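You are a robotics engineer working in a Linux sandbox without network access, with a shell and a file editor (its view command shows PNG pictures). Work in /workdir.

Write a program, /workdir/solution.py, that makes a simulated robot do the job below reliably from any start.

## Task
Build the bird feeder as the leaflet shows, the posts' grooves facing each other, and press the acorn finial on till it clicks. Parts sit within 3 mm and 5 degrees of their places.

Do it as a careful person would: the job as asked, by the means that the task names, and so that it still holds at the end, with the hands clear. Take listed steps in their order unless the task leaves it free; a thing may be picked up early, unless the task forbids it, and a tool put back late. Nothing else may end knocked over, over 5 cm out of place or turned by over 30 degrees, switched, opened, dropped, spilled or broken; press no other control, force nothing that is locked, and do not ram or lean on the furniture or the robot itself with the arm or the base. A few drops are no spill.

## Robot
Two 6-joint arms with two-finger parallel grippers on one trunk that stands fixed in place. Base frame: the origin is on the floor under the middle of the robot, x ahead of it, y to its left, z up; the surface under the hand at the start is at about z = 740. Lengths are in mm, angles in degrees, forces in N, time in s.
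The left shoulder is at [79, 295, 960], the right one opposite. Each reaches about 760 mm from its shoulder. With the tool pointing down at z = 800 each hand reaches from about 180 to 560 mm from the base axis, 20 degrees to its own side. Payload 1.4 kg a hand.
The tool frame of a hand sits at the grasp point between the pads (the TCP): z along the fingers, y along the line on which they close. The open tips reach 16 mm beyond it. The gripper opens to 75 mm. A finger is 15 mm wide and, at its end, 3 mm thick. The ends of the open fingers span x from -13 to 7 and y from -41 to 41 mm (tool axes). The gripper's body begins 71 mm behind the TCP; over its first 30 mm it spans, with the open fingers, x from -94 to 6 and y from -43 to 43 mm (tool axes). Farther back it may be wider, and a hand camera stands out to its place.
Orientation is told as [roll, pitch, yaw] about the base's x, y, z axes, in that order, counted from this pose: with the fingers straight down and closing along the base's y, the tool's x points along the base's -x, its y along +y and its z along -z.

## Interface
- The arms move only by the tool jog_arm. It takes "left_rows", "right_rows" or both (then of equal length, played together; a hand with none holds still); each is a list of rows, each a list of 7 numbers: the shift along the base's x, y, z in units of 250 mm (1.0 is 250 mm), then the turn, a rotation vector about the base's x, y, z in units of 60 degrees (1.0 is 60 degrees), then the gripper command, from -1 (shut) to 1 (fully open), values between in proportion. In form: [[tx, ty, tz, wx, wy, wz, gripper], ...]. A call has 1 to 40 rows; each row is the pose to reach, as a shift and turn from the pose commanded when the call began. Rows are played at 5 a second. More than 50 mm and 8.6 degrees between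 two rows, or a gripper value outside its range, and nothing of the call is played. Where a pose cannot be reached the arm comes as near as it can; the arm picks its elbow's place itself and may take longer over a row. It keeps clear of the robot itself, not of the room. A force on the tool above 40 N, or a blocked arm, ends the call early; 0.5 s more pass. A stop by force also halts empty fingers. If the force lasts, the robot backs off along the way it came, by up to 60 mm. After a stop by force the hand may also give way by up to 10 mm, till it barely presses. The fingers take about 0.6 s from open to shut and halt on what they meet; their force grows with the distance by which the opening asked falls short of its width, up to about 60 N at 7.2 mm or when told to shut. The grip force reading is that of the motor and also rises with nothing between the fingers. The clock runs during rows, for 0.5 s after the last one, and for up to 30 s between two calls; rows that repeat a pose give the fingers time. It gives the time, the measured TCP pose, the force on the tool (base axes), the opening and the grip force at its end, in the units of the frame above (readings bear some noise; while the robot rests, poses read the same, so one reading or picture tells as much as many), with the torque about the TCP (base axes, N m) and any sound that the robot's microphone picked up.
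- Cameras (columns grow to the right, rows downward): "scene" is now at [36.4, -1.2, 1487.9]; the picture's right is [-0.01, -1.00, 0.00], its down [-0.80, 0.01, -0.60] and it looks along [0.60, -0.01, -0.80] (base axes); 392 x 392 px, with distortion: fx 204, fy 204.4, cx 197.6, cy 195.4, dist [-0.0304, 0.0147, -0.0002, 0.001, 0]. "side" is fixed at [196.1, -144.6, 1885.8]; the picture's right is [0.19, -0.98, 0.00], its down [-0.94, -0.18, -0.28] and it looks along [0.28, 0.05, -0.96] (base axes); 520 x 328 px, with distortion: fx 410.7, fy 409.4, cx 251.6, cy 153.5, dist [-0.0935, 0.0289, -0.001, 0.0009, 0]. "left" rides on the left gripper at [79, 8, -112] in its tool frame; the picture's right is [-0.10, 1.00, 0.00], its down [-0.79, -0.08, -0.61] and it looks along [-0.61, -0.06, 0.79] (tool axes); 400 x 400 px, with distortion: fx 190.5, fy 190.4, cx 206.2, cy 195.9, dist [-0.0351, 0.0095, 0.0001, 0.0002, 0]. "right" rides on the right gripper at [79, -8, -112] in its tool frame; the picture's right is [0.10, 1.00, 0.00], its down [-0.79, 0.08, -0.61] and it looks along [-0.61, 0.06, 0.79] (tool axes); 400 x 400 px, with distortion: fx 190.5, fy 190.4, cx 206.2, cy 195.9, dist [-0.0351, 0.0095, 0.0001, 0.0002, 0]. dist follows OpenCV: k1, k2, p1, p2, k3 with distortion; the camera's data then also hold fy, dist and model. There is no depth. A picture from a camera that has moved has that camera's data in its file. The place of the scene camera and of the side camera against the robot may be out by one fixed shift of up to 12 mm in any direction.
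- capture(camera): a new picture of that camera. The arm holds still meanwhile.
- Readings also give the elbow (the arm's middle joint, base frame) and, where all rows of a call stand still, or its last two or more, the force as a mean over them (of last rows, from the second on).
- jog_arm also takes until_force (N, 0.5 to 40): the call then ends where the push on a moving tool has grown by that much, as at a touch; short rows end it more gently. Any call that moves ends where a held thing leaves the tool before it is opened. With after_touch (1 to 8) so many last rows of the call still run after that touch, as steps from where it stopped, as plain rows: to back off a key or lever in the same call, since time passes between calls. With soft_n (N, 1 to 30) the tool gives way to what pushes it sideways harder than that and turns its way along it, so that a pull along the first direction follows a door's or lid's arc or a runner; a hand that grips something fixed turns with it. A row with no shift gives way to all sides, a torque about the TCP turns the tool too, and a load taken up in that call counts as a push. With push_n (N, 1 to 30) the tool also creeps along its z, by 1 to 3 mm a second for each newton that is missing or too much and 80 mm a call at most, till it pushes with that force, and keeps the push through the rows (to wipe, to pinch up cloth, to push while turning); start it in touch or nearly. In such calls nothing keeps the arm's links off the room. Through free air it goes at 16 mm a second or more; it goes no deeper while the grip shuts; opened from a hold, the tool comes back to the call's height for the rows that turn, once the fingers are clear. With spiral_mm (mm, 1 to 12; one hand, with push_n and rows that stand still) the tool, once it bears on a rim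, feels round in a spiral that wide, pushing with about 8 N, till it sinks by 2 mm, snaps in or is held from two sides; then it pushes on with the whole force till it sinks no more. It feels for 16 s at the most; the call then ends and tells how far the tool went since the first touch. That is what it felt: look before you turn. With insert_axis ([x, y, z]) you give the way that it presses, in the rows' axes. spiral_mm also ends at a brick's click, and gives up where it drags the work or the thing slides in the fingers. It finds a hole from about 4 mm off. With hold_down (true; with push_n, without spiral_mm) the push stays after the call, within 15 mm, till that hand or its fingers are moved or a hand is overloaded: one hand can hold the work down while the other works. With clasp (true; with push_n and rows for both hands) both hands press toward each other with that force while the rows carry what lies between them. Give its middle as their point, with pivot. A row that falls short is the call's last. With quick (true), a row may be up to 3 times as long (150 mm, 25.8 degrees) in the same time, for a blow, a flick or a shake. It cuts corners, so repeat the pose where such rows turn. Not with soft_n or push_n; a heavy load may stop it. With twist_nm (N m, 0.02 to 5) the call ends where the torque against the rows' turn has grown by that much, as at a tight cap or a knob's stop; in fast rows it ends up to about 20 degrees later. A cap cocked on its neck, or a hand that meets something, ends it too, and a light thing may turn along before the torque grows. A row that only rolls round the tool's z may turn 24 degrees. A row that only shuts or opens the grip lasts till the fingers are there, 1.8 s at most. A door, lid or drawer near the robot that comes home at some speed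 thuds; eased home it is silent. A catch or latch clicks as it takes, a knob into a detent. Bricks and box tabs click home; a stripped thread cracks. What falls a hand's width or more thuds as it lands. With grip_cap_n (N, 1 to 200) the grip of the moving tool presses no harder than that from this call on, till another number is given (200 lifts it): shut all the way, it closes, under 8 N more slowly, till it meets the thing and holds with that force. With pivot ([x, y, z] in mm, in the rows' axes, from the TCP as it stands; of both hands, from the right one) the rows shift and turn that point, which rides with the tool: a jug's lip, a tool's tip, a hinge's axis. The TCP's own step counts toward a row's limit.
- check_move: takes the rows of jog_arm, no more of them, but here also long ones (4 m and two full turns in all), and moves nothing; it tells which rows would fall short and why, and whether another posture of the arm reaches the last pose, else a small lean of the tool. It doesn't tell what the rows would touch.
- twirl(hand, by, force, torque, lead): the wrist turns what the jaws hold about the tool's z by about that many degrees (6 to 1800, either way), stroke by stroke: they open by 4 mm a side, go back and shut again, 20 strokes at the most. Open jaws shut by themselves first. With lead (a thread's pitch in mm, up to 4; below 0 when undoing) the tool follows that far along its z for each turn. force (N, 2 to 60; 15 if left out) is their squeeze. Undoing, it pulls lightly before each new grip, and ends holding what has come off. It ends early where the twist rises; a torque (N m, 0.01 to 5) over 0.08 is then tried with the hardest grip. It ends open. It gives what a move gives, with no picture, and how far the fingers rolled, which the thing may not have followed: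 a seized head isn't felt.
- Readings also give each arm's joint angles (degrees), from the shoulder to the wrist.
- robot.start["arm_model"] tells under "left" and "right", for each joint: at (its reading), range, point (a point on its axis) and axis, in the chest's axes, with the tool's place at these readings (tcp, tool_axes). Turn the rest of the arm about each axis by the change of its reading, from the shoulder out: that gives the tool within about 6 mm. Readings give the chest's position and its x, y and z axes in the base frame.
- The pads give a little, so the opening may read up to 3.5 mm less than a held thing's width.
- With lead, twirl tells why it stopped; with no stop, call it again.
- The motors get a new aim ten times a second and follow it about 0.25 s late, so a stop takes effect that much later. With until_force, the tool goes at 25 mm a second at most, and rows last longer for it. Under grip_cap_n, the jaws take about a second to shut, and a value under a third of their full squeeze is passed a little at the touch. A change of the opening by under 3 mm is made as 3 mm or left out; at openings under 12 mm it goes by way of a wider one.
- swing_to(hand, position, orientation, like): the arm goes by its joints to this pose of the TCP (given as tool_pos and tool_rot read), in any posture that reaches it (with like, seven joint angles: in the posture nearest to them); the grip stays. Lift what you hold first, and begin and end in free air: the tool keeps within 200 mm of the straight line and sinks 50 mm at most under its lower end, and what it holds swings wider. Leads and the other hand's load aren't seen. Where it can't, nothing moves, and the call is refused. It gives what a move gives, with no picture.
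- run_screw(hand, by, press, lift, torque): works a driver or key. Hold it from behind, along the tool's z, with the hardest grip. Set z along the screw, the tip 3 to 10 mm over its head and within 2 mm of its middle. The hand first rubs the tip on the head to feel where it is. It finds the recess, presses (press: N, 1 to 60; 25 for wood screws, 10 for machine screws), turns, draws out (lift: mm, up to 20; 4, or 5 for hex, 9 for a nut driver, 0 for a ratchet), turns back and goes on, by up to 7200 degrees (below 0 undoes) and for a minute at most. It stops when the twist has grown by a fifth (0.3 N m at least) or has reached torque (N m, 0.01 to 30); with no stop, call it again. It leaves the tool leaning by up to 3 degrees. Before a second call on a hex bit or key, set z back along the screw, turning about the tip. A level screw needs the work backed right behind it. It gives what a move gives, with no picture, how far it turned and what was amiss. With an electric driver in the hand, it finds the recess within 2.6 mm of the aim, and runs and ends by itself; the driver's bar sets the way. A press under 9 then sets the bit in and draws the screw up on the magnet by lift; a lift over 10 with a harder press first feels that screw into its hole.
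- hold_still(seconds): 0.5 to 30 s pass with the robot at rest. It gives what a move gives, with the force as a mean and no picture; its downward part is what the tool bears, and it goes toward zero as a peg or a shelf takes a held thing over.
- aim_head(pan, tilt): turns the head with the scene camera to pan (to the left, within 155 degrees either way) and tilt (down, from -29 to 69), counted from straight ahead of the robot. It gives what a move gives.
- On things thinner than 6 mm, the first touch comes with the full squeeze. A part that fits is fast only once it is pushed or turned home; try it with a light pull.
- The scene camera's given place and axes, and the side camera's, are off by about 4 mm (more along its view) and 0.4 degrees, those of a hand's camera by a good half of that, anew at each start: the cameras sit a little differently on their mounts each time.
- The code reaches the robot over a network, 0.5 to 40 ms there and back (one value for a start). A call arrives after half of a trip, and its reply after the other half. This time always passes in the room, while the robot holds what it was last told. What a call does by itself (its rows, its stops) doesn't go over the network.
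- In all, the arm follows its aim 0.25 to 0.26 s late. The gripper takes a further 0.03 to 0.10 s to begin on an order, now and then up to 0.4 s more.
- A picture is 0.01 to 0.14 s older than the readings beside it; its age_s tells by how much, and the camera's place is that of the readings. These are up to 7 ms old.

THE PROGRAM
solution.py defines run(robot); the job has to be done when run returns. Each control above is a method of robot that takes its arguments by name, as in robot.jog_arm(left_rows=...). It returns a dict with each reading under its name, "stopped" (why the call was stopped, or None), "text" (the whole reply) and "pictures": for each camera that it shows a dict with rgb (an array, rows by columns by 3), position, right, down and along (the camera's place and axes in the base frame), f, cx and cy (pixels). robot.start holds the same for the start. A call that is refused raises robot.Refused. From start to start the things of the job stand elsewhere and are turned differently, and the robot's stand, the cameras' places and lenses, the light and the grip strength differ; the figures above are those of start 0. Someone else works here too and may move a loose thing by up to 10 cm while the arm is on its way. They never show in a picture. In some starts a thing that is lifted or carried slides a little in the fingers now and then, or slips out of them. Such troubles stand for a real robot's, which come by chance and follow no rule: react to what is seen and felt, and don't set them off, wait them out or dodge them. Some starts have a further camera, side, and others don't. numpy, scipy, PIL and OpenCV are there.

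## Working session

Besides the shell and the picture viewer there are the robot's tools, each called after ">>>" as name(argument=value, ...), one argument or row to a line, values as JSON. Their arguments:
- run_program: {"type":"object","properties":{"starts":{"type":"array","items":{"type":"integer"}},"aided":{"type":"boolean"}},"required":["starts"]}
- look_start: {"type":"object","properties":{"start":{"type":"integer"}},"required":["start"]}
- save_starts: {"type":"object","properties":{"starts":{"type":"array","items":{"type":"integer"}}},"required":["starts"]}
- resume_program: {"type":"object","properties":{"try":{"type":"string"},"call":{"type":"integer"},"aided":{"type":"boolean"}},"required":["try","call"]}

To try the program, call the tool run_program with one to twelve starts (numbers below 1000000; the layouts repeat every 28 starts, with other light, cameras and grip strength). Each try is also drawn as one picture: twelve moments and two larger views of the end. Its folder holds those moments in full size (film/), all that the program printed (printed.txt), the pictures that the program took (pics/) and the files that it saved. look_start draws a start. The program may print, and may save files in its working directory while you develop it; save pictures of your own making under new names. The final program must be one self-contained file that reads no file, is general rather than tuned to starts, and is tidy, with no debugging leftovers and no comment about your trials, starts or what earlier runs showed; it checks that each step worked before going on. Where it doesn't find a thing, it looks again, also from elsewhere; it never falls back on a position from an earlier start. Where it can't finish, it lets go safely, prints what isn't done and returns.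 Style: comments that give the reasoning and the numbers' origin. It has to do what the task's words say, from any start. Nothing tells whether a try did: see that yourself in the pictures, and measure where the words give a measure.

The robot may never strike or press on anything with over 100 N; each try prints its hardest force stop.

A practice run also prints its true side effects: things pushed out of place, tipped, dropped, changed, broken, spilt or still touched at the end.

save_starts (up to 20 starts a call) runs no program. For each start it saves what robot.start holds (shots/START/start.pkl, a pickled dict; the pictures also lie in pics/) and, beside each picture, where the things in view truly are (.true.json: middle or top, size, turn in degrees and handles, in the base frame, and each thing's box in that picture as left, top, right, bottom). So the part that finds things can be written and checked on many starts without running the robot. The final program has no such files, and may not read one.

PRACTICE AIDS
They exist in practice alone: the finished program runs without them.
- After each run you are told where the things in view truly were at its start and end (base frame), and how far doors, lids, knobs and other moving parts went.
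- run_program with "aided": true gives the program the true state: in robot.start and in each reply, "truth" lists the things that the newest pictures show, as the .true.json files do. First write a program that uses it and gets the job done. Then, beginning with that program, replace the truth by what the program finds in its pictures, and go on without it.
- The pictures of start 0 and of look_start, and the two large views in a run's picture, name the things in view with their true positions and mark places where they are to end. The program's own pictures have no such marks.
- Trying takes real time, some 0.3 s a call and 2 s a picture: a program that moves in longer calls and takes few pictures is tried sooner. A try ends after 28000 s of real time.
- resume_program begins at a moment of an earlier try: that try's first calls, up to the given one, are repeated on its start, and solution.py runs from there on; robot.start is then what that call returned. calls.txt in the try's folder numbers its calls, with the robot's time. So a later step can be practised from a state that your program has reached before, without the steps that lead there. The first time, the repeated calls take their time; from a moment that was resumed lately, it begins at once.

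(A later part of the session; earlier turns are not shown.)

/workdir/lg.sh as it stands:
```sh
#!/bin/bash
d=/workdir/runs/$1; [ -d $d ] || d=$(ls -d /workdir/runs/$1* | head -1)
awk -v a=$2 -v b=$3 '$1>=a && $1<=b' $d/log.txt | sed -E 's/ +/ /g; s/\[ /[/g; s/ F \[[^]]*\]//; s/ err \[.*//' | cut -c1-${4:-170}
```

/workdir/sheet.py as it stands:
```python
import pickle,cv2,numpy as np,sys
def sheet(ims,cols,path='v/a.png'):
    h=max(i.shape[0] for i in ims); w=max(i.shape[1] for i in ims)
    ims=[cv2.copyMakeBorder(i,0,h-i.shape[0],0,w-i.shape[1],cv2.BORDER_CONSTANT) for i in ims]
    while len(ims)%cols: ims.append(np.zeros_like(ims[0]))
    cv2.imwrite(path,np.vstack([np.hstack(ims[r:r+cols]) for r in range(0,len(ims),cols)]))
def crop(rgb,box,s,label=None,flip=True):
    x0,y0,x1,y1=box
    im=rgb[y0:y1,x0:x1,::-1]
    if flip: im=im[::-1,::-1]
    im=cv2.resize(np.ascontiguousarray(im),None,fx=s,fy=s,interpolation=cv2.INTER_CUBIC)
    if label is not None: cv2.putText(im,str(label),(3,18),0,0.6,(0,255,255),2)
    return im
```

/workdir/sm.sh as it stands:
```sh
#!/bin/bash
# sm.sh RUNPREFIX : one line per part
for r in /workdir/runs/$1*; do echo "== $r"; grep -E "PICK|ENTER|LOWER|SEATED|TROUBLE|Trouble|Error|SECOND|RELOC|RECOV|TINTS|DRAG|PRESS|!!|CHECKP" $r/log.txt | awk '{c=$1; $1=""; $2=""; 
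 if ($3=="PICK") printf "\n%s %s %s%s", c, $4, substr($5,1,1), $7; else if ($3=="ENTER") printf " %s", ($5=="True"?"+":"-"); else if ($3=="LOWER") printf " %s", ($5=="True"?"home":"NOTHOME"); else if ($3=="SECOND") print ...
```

```bash
cd /workdir; cat dbg.py; cat show.py; ls runs | tail -20; ./sm.sh 023_start13 | tail -8 | cut -c1-250
```

```text
# ===== practice harness (never in the final program) =====
import pickle, time, sys, traceback
np.set_printoptions(precision=1, suppress=True, linewidth=200)
LOG = []
class Tap:
    def __init__(s, robot):
        s.robot, s.start, s.Refused, s.calls, s.t, s.npic, s.last = robot, robot.start, robot.Refused, 0, 0.0, 0, robot.start
    def __getattr__(s, name):
        if name.startswith('__') or name == 'robot': raise AttributeError(name)
        def call(**k):
            r = getattr(s.robot, name)(**k); s.calls += 1; s.npic += name == 'capture'
            if 't' in r: s.t = r['t']; s.last = r
            LOG.append((name, k, r))
            notes = [x for x in r['text'].split('\n') if any(w in x.lower() for w in ('sound', 'click', 'thud', 'reach', 'slid', 'left the', 'heard', 'spiral'))]
            if r.get('stopped') or notes: say('   !!', r.get('stopped'), notes)
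            return r
        return call
    def __getstate__(s): return {}
TAP = None
OUT = open('log.txt', 'w')
def say(*a): print('%4d %6.1f' % (TAP.calls, TAP.t), *a, file=OUT, flush=True)
def safe(f, *a, **k):
    try: f(*a, **k)
    except Exception as e: say('HOOK Error', repr(e))
def wrap(cls, name, before=None, after=None):
    f = getattr(cls, name)
    def g(*a, **k):
        if before: safe(before, *a, **k)
        r = f(*a, **k)
        if after: safe(after, r, *a, **k)
        return r
    setattr(cls, name, g)
CTX = {}
def rel():
    if 'seat' not in CTX: return ''
    arm, part, grip, seat = CTX['seat']
    d = difference(inverse(seat.pose) @ part.pose, np.eye(4))
    return 'rel %s %s F %s gap %.1f' % (d[:3], d[3:], arm.force, arm.gap)
wrap(Arm, 'line', after=lambda r, arm, pose, *a, **k: say('  line', arm.name[0], 'miss', arm.miss(pose, (0, 0, 0))[:3], rel(), '' if r else 'STOPPED'))
wrap(Arm, 'travel', after=lambda r, arm, goal: say(' travel', arm.name[0], arm.pose[:3, 3], 'q', arm.read, 'err', goal - arm.read))
wrap(Arm, 'set_opening', after=lambda r, arm, o, **k: say('  grip', o, 'gap', arm.gap, rel()))
SHOTS = []; MOVES = []
def _shot(view, sc):
    pts = []
    for t in sc.things:
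        if t.found and sc.size_in(view, t) > 9:
            o = Outline(view.picture, view.camera.pose, [(t.shape, t.pose)], *sc.blockers(view.camera, [t]), spacing=4)
            if o.length: pts.append((o.pixels.astype(np.float32), t in view.seen))
    return pts
def _study(r, sc, view, *a, **k):
    say('  pic %d' % view.n, ' '.join('%s:%d/%.2f/%.0f' % (t.kind[:5], s.length, s.edge_share, s.surprise) for t, s in view.seen.items() if s.length > 150 or t.parent is not None and isinstance(t.parent, Node) and not isinstance(t.parent, Thing)), rel())
    SHOTS[view.n][2] = _shot(view, sc)
    for arm in sc.arms:
        if view.camera is arm.camera: MOVES.append(dict(n=view.n, side=arm.side, motors=arm.chain.motors, read=arm.read, camera=arm.camera.pose, slop=arm.tool.local, mount=arm.camera.local, load=arm.load and arm.load.kind, seen={t.kind: s.length for t, s in view.seen.items()}, doubt=arm.camera.doubt(sc.base, arm.pose), base=sc.base.pose))
wrap(Scene, 'study', after=_study)
def _look(view, sc, arm=None):
    view.n = len(SHOTS); SHOTS.append([TAP.calls, list(LOG[-1][2]['pictures'].items())[0], []])
wrap(Scene, 'look', after=_look)
LAST = []
wrap(Scene, 'sight', after=lambda r, *a, **k: LAST.append(r))
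def _confirm(r, sc, view, thing, *a, **k):
    s = view.seen.get(thing) or LAST[-1]; LAST.clear()
    d = ''
    if 'seat' in CTX and thing is CTX['seat'][1]: d = 'doubt %s' % thing.doubt(CTX['seat'][3].parent, shift(*thing.pose[:3, 3])).round(1).tolist()
    say('  confirm', thing.kind, r, '%d/%.2f/%.2f/%.0f' % (s.length, s.edge_share, s.colour_share, s.surprise) if s else '', rel() if d else '', d)
    SHOTS[view.n][2] = _shot(view, sc)
wrap(Scene, 'confirm', after=_confirm)
wrap(Node, 'loosen', before=lambda n, sp, fr=None: sys._getframe(2).f_code.co_name == 'confirm' and say('  SHIFTED', n.kind))
wrap(Scene, 'find', after=lambda r, sc, view, t, *a, **k: (say('  find', t.kind, r, '%.2f' % t.merit, t.middle, '%.0f' % heading(t.pose)), SHOTS[view.n].__setitem__(2, _shot(view, sc))))
wrap(Worker, 'pick', before=lambda w, arm, part, grip, *a, **k: say('PICK', part.kind, arm.name, 'tilt %.0f' % angle_between(grip.pose[:3, 2], -UP), part.middle))
wrap(Worker, 'seat', before=lambda w, arm, seat: (CTX.__setitem__('seat', (arm, arm.load, arm.grip, seat)), say('SEAT', arm.load.kind, seat.pose[:3, 3])), after=lambda *a, **k: (say('SEATED', rel()), CTX.clear()))
wrap(Fitting, 'stroke', after=lambda r, f, legs, corner=(0, 0): say('  stroke', r, 'corner', carry(inverse(f.seat.pose) @ f.part.pose, (*corner, 0)) - (*corner, f.seat.depth), rel()))
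wrap(Fitting, 'enter', after=lambda r, f, aside: say(' ENTER', f.part.kind, r, aside))
wrap(Fitting, 'lower', after=lambda r, f: say(' LOWER', f.part.kind, r))
wrap(Worker, 'second_look', before=lambda *a: say(' SECOND LOOK'))
wrap(Worker, 'relocate', before=lambda w, t: say('RELOCATE', t.kind))
_print = print
def print(*a, **k):
    if a[0] == 'Trying again, as':
        say('TROUBLE', a[1]); CTX.clear(); pickle.dump((TAP.calls, JOB[0]), open('tr_%d.pkl' % TAP.calls, 'wb')); a = (TAP.calls, a[1])
    _print(*a, **k)
JOB = []
wrap(Job, 'persist', before=lambda w, *a: JOB.__setitem__(slice(None), [w]))
wrap(Worker, 'drag', before=lambda w, arm, t, g, s: say('DRAG', arm.name, t.pose[:3, 3], '%.0f' % heading(t.pose), '->', s.pose[:3, 3], '%.0f' % heading(s.pose)), after=lambda r, w, arm, t, g, s: say('DRAGGED', t.pose[:3, 3], '%.0f' % heading(t.pose)))
wrap(Worker, 'press', before=lambda w, p: say('PRESS'), after=lambda r, w, p: say('PRESSED', w.scene.clicked))
wrap(Fitting, 'sweep', before=lambda *a: say('  sweep'))
wrap(Worker, 'survey', after=lambda r, w: say('TINTS', [(p.kind, len(p.tints), round(float(np.median(p.tints or 9)), 2), p.middle[:2].round()) for p in w.scene.panels]))
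wrap(Fitting, 'touch', before=lambda *a: say('  touch'))
wrap(Job, 'fit_next', after=lambda r, w: checkpoint(w, '%02d' % sum(t.fitted for t in w.scene.things)))
wrap(Worker, 'survey', after=lambda r, w: checkpoint(w, '00'))
import types
_m = types.ModuleType('solmod'); sys.modules['solmod'] = _m
for _k, _v in list(globals().items()):
    if isinstance(_v, type) and _v.__module__ == __name__: _v.__module__ = 'solmod'; setattr(_m, _k, _v)
def checkpoint(obj, name):
    pickle.dump((TAP.calls, obj), open('ck_%s.pkl' % name, 'wb')); say('CHECKPOINT', name)
    open('ck_%s.key' % name, 'w').write(_key(TAP.last))
def _key(r): return str([list(np.round(r[k], 0)) for k in ('left_tool_pos', 'right_tool_pos', 'left_tool_rot', 'right_tool_rot')])
def job_for(robot):
    import glob
    if robot.start['t'] < 1: return Job(robot)
    def far(f): return np.abs(np.array(eval(open(f).read(), {'np': np})) - np.array(eval(_key(robot.start), {'np': np}))).sum()
    f = min(sorted(glob.glob('/workdir/runs/*/ck_*.key'))[::-1], key=far); print('resumed', f, far(f))
    w = restore(f[:-3] + 'pkl'); w.scene.take(robot.start); return w
def restore(path):
    calls, w = pickle.load(open(path, 'rb')); TAP.calls = calls
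    w.robot = w.scene.robot = TAP
    for a in w.scene.arms: a.robot = TAP
    return w
wrap(Worker, 'recover', before=lambda w, t: say('RECOVER', t.kind, t.missed))
wrap(Worker, 'sits_in', after=lambda r, w, t, s: say('RECOVER sits', t.kind, r, s.pose[:3, 3]))
wrap(Worker, 'verify', after=lambda r, w, arm, t: t.seat and t.seat.depth and say('  misfit %.2f' % misfit(t), 'RECOVER' * int(misfit(t) > 0.8)))
real_run = run
def run(robot):
    global TAP
    TAP = Tap(robot); t0 = time.time(); c0 = time.process_time()
    try: practice(TAP)
    except Exception: traceback.print_exc(file=OUT); print(traceback.format_exc()[-400:])
    finally:
        print('calls', TAP.calls, 'pics', TAP.npic, 'sim %.0f real %.0f cpu %.0f' % (TAP.t, time.time() - t0, time.process_time() - c0)); OUT.flush()
        pickle.dump(MOVES, open('moves.pkl', 'wb'))
        pickle.dump(SHOTS, open('shots.pkl', 'wb'))
        pickle.dump([(n, k, {a: b for a, b in r.items() if a != 'pictures'}) for n, k, r in LOG], open('calls.pkl', 'wb'))
"""show.py RUN n n n ... [-s scale] [-b x0,y0,x1,y1] [-r]: sheet of the program's pictures with the fitted edges"""
import sys,pickle,glob,cv2,numpy as np
from sheet import sheet
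a=sys.argv[1:]; run=glob.glob('runs/%s*'%a.pop(0))[0]; s=1.5; box=(60,20,340,260); raw=False; cols=None
def opt(f):
    if f in a: i=a.index(f); v=a[i+1]; del a[i:i+2]; return v
s=float(opt('-s') or s); b=opt('-b'); box=tuple(map(int,b.split(','))) if b else box; cols=opt('-c')
if '-r' in a: a.remove('-r'); raw=True
S=pickle.load(open(run+'/shots.pkl','rb')); ims=[]
ns=[n for x in a for n in (range(int(x.split('-')[0]),int(x.split('-')[1])+1) if '-' in x else [int(x)])]
for n in ns:
    if n>=len(S): break
    call,(cam,p),pts=S[n]
    im=cv2.resize(np.ascontiguousarray(p['rgb'][...,::-1]),None,fx=s,fy=s,interpolation=cv2.INTER_CUBIC)
    for P,seen in ([] if raw else pts):
        for q in ((P+.5)*s-.5).round().astype(int): cv2.circle(im,tuple(q),0 if s<2.5 else 1,(0,255,255) if seen else (255,0,255),-1)
    bx=box if cam!='scene' or b else (60,70,340,310)
    im=im[int(bx[1]*s):int(bx[3]*s),int(bx[0]*s):int(bx[2]*s)]
    if cam!='scene': im=np.ascontiguousarray(im[::-1,::-1])
    cv2.putText(im,'%d %s c%d'%(n,cam[0],call),(3,14),0,0.5,(0,255,0),1); ims.append(im)
sheet(ims,int(cols or max(1,min(len(ims),1700//ims[0].shape[1]))))
022_start16
022_start17
022_start18
022_start19
022_start20
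022_start22
022_start27
022_start5
023_start10
023_start11
023_start12
023_start13
023_start16
023_start17
023_start18
023_start19
023_start20
023_start22
023_start27
023_start5
    351  TROUBLE the acorn does not go in - - - 2nd - - - 2nd - - - 2nd - - -
    384  TROUBLE the acorn does not go in - - - 2nd - - - 2nd - - - 2nd - - -
    417  TROUBLE the acorn does not go in - - - 2nd - - - 2nd - - - 2nd - - -
    450  TROUBLE the acorn does not go in - - - 2nd - - - 2nd - - - 2nd - - -
    483  TROUBLE the acorn does not go in - - - 2nd - - - 2nd - - - 2nd - - -
    516  TROUBLE the acorn does not go in - - - 2nd - - - 2nd - - - 2nd - - -
    549  TROUBLE the acorn does not go in - - - 2nd - - - 2nd - - - 2nd - - -
    582  TROUBLE the acorn does not go in - - - 2nd - - - 2nd - - - 2nd - - -
```

```bash
cd /workdir; ./lg.sh 023_start13 276 330 230; cat prog.py
```

```text
 276 567.1 confirm base True 1889/0.80/0.92/2 
 276 567.1 pic 77 base:420/0.83/2 post :283/0.99/1 roof:1178/0.81/3 rel [0. 0. 0.] [0. 0. 0.] gap 74.5
 276 567.1 confirm cupola True 262/0.74/0.66/1 rel [-0.2 0.2 -0.2] [0.2 0.1 -0. ] gap 74.5 doubt [0.2, 0.2, 0.2, 0.4, 0.3, 0.0]
 276 567.1 misfit 0.11 
 276 567.1 SEATED rel [-0.2 0.2 -0.2] [0.2 0.1 -0. ] gap 74.5
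 276 567.1 CHECKPOINT 12
 276 567.1 PICK acorn left tilt 73 [232.7 137. 751.6]
 277 573.8 travel l [235. 157.6 804.2] q [-18.2 1.8 152.1 22. -13.7 101. ]
 278 573.8 pic 78 panel:298/0.98/0 post :360/0.95/1 base:860/0.93/1 post:192/0.89/1 
 278 573.8 confirm acorn True 142/1.00/0.99/2 
 279 575.4 line l miss [1.7 -0.4 0. ] 
 280 575.4 pic 79 panel:361/0.94/2 post :397/0.99/1 base:773/0.94/0 post:204/0.85/0 
 280 575.4 confirm acorn True 162/0.96/0.99/2 
 281 576.9 line l miss [1.1 -0.6 -0.6] 
 282 578.4 grip 0 gap 21.4 
 283 580.1 line l miss [0.7 -0.1 -0.3] 
 283 580.1 SEAT acorn [415.7 52.7 952.1]
 285 590.5 travel l [407.3 57. 1011.8] q [-36.4 -11. 136.1 -20.1 3.4 0.6]
 286 590.5 confirm base True 845/0.69/0.83/3 
 286 590.5 pic 80 roof:507/0.60/3 cupol:322/0.68/4 rel [-0.3 1.7 33.4] [-0.3 -0.2 0.1] gap 21.4
 286 590.5 confirm acorn True 127/0.83/0.53/4 rel [-7.4 2.1 34.9] [0.2 6.5 0. ] gap 21.4 doubt [0.6, 0.4, 0.2, 0.5, 0.5, 0.7]
 287 592.3 line l miss [-0.2 -0.6 0.9] rel [0.2 -0.7 23. ] [-0.1 -0.2 0.1] gap 21.4 
 288 592.3 confirm base True 1015/0.67/0.88/4 
 288 592.3 pic 81 cupol:293/0.73/3 rel [-0.1 -0.2 23.2] [-0.1 -0.3 0.1] gap 21.4
 288 592.3 confirm acorn True 126/0.90/0.56/3 rel [-1. -0.1 23.4] [0.2 -0.2 0.1] gap 21.4 doubt [0.4, 0.3, 0.1, 0.3, 0.3, 0.7]
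 289 595.4 stroke False corner [-2.3 -0.4 1.8] rel [-2.3 -0.4 11.8] [-0.2 1.7 0.1] gap 21.4
 289 595.4 ENTER acorn False [0. 0.]
 290 598.1 stroke False corner [-3.7 -0.2 1.6] rel [-3.7 -0.2 11.6] [0. 1.7 -0.2] gap 21.4
 290 598.1 ENTER acorn False [0. 0.]
 291 600.8 stroke False corner [-3.3 1.2 1.6] rel [-3.3 1.2 11.6] [0.2 1.7 0.1] gap 21.4
 291 600.8 ENTER acorn False [0.2 0.5]
 292 602.1 line l miss [0.2 -0.4 0.2] rel [0.4 -0.1 33.8] [0.1 -0.1 -0.1] gap 21.4 
 292 602.1 SECOND LOOK
 293 608.2 travel r [390.7 -68.3 1109.8] q [24.7 13.3 65. 69.7 37.7 46.3]
 294 608.2 confirm base True 695/0.94/0.98/1 
 294 608.2 pic 82 roof:522/0.94/2 cupol:164/0.96/1 rel [0.4 -0.2 34.2] [0.1 0. -0.1] gap 21.4
 294 608.2 confirm acorn True 53/0.96/0.96/4 rel [8.5 -0.2 32. ] [0.1 -6.4 -0. ] gap 21.4 doubt [0.2, 0.8, 0.4, 0.7, 0.7, 0.8]
 295 610.2 line l miss [0.6 -0.3 1. ] rel [0.9 0. 22.9] [-0.1 -0.4 0.1] gap 21.4 
 296 610.2 confirm base True 810/0.72/0.85/3 
 296 610.2 pic 83 base:810/0.72/3 roof:488/0.75/0 cupol:304/0.76/1 rel [-0. 0. 22.8] [-0.3 -0.6 -2. ] gap 21.4
 296 610.2 confirm acorn True 129/0.93/0.57/3 rel [-7.3 0.3 25.5] [-0. 5.4 -2.1] gap 21.4 doubt [0.5, 0.4, 0.2, 0.4, 0.5, 0.9]
 297 613.2 stroke False corner [-3.3 -0.1 1.4] rel [-3.3 -0.1 11.4] [0.1 1.6 0.1] gap 21.4
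 297 613.2 ENTER acorn False [0. -0.4]
 298 616.0 stroke False corner [-2.5 0.9 1.6] rel [-2.5 0.9 11.6] [0.2 1.5 0.1] gap 21.4
 298 616.0 ENTER acorn False [1. 0.4]
 299 618.7 stroke False corner [-2.2 0.7 1.4] rel [-2.2 0.7 11.4] [0.2 1.6 0.1] gap 21.4
 299 618.7 ENTER acorn False [1.3 -0.1]
 300 620.0 line l miss [0.7 -0.6 1.2] rel [0.8 -0.1 32.8] [0. 0.3 0. ] gap 21.4 
 300 620.0 SECOND LOOK
 301 621.2 travel r [389.1 -67.3 1109.4] q [24.9 13.1 65.5 69.4 37.6 46.1]
 302 621.2 confirm base True 701/0.92/0.97/19 
 302 621.2 pic 84 roof:523/0.82/16 cupol:160/0.97/2 rel [1.1 0.1 33.1] [-0. 0.4 1. ] gap 21.4
 302 621.2 confirm acorn True 52/0.90/0.97/4 rel [9.5 0.4 30.9] [0.1 -5.4 1.2] gap 21.4 doubt [0.2, 0.8, 0.5, 0.8, 0.7, 1.0]
 303 623.1 line l miss [0.2 0.3 1.1] rel [0.1 0.4 22.9] [0.2 -0.1 0.1] gap 21.4 
 304 623.1 confirm base True 806/0.76/0.84/1 
 304 623.1 pic 85 base:806/0.76/1 roof:482/0.77/0 cupol:309/0.77/1 rel [-0.3 0.8 22.8] [0.2 -0.2 -1. ] gap 21.4
 304 623.1 confirm acorn None 140/0.94/0.27/1 rel [-0.3 0.8 22.8] [0.2 -0.2 -1. ] gap 21.4 doubt [0.6, 0.5, 0.7, 0.8, 0.7, 1.0]
 304 623.1 confirm acorn True 128/0.82/0.55/1 rel [-9.1 1.1 25.6] [0.6 5.8 -1.1] gap 21.4 doubt [0.5, 0.4, 0.2, 0.5, 0.5, 1.4]
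 305 626.1 stroke False corner [-1.9 1.1 1.7] rel [-1.9 1.1 11.7] [0.2 1.8 0.1] gap 21.4
 305 626.1 ENTER acorn False [1.7 0.8]
 306 628.9 stroke False corner [-5. 1.7 1.3] rel [-5. 1.7 11.3] [0.2 1.7 -0.2] gap 21.4
 306 628.9 ENTER acorn False [-1.2 0.6]
 307 631.6 stroke False corner [-3.7 -0.7 1.2] rel [-3.7 -0.7 11.2] [0.1 1.8 0.2] gap 21.4
 307 631.6 ENTER acorn False [0.7 -0.2]
 308 633.1 line l miss [0.2 0.9 0.4] rel [-0.4 0.9 33.7] [0.1 0.2 -0.1] gap 21.4 
 308 633.1 SECOND LOOK
 309 634.3 travel r [389.1 -69.9 1109.4] q [24.5 13. 65.5 69.6 37.6 46.1]
 310 634.3 confirm base True 697/0.90/0.97/17 
 310 634.3 pic 86 roof:523/0.84/15 cupol:160/0.97/1 rel [0. 0.9 33.8] [0. 0.3 1. ] gap 21.4
 310 634.3 confirm acorn True 52/0.95/0.97/5 rel [9.4 1.3 31.8] [0.1 -5.9 1.2] gap 21.4 doubt [0.2, 0.8, 0.5, 0.8, 0.7, 1.5]
 311 636.3 line l miss [-0.8 -1.4 0.7] rel [0.3 -1.6 23.2] [-0. -0.5 0.1] gap 21.4 
 312 636.3 confirm base True 810/0.74/0.84/1 
 312 636.3 pic 87 base:810/0.74/1 roof:486/0.72/0 cupol:308/0.77/0 rel [0.1 -1.1 23.2] [-0.2 -0.6 -0.8] gap 21.4
 312 636.3 confirm acorn True 129/0.87/0.56/4 rel [-8.2 -0.9 26. ] [-0.1 5.6 -0.9] gap 21.4 doubt [0.5, 0.4, 0.2, 0.5, 0.5, 1.5]
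 313 639.3 stroke False corner [-3.8 0.9 1.5] rel [-3.8 0.9 11.5] [0.1 1.6 0.1] gap 21.4
 313 639.3 ENTER acorn False [-0.1 0.5]
 314 642.1 stroke False corner [-3.2 0.8 1.3] rel [-3.2 0.8 11.3] [-0. 1.2 -0. ] gap 21.4
 314 642.1 ENTER acorn False [-1. 0.7]
 315 644.8 stroke False corner [-3.1 0.3 1.3] rel [-3.1 0.3 11.3] [0.3 1.8 -0.1] gap 21.4
 315 644.8 ENTER acorn False [0.3 0.3]
 316 646.3 line l miss [-0.2 -0.3 1.3] rel [0.1 -0.3 32.7] [0.1 -0.1 -0.1] gap 21.4 
 316 646.3 TROUBLE the acorn does not go in
 316 646.3 SEAT acorn [415.6 53.7 952.1]
 317 653.5 travel r [205.8 -505.8 1008.4] q [-54.4 7.3 90.3 82.4 0.2 0.2]
 318 654.6 travel l [403.1 61.6 1012.5] q [-37.1 -10.6 129.9 -7.6 5.6 0.9]
 319 654.6 confirm base True 903/0.79/0.85/2 
 319 654.6 pic 88 base:903/0.79/2 roof:594/0.78/0 cupol:296/0.80/0 rel [0.4 0.4 33.3] [-0. -0.4 0.3] gap 21.4
 319 654.6 confirm acorn True 129/0.84/0.58/0 rel [0.2 0.4 33.4] [0. -0.4 0.3] gap 21.4 doubt [0.4, 0.3, 0.1, 0.3, 0.3, 1.5]
 320 656.1 line l miss [0.7 -0.2 -1.5] rel [0.6 0.1 25.5] [-0.2 0. -0.1] gap 21.4 
 321 656.1 confirm base True 1002/0.78/0.88/2 
 321 656.1 pic 89 roof:703/0.82/11 cupol:289/0.77/0 rel [1.2 0.2 25.7] [-0.4 0. 0.7] gap 21.4
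 321 656.1 confirm acorn True 128/0.79/0.55/0 rel [1. 0.3 25.7] [-0.3 -0. 0.8] gap 21.4 doubt [0.3, 0.3, 0.1, 0.3, 0.3, 1.4]
 322 659.1 stroke False corner [-3.4 0. 1.4] rel [-3.4 0. 11.4] [0.1 1.5 -0.1] gap 21.4
 322 659.1 ENTER acorn False [0. 0.]
 323 661.8 stroke False corner [-2.7 -0. 1.4] rel [-2.7 -0. 11.4] [0.1 1.6 -0.1] gap 21.4
 323 661.8 ENTER acorn False [0. 0.]
 324 664.5 stroke False corner [-3.3 0.5 1.4] rel [-3.3 0.5 11.4] [0. 1.3 0. ] gap 21.4
 324 664.5 ENTER acorn False [-0.6 0.1]
 325 665.9 line l miss [-0. -1. -0.6] rel [0.4 -0.7 34.6] [0.2 0.1 -0.2] gap 21.4 
 325 665.9 SECOND LOOK
 326 672.3 travel r [390.3 -54. 1033.1] q [17.7 -1.9 120.6 -0.9 60.6 26.9]
 327 672.3 confirm base True 694/0.84/0.93/4 
 327 672.3 pic 90 roof:496/0.81/2 cupol:189/0.84/8 rel [0.1 -1.1 35.4] [0.2 0.2 0. ] gap 21.4
 327 672.3 confirm acorn False 65/0.96/0.38/4 rel [0.1 -1.1 35.4] [0.2 0.2 0. ] gap 21.4 doubt [0.8, 0.7, 0.7, 0.3, 0.3, 1.4]
 327 672.3 confirm acorn False 65/0.96/0.38/1 rel [0.1 -1.1 35.4] [0.2 0.2 0. ] gap 21.4 doubt [0.8, 0.7, 0.7, 0.3, 0.3, 1.4]
 328 675.1 travel r [335.7 -76.5 1075.4] q [28.5 -20. 117. 24. 28.9 17.3]
 329 675.1 confirm base True 744/0.89/0.95/4 
 329 675.1 pic 91 panel:216/0.74/1 roof:580/0.91/3 cupol:157/0.87/1 rel [0.2 -1.3 35.6] [0.2 0.3 0.2] gap 21.4
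 329 675.1 confirm acorn True 50/0.98/0.59/4 rel [8.4 -1.4 33.5] [0.2 -5.3 0.3] gap 21.4 doubt [0.4, 0.7, 0.3, 0.7, 0.8, 1.5]
 330 677.1 line l miss [-0.1 -0.5 0.8] rel [0.4 -0.4 23.1] [0.1 -0.3 0. ] gap 21.4 
def practice(robot):
    job = job_for(robot)
    globals()['Job'], real = (lambda robot: job), Job
    try: real_run(robot)
    finally: globals()['Job'] = real
```

```bash
cd /workdir; python show.py 023_start13 78-83 -s 4 -b 130,90,280,240 -c 3; cp v/a.png v/b.png; python show.py 023_start13 80-82 90 91 -s 4 -b 130,90,280,240 -c 3 -r
```

```text
(no output)
```

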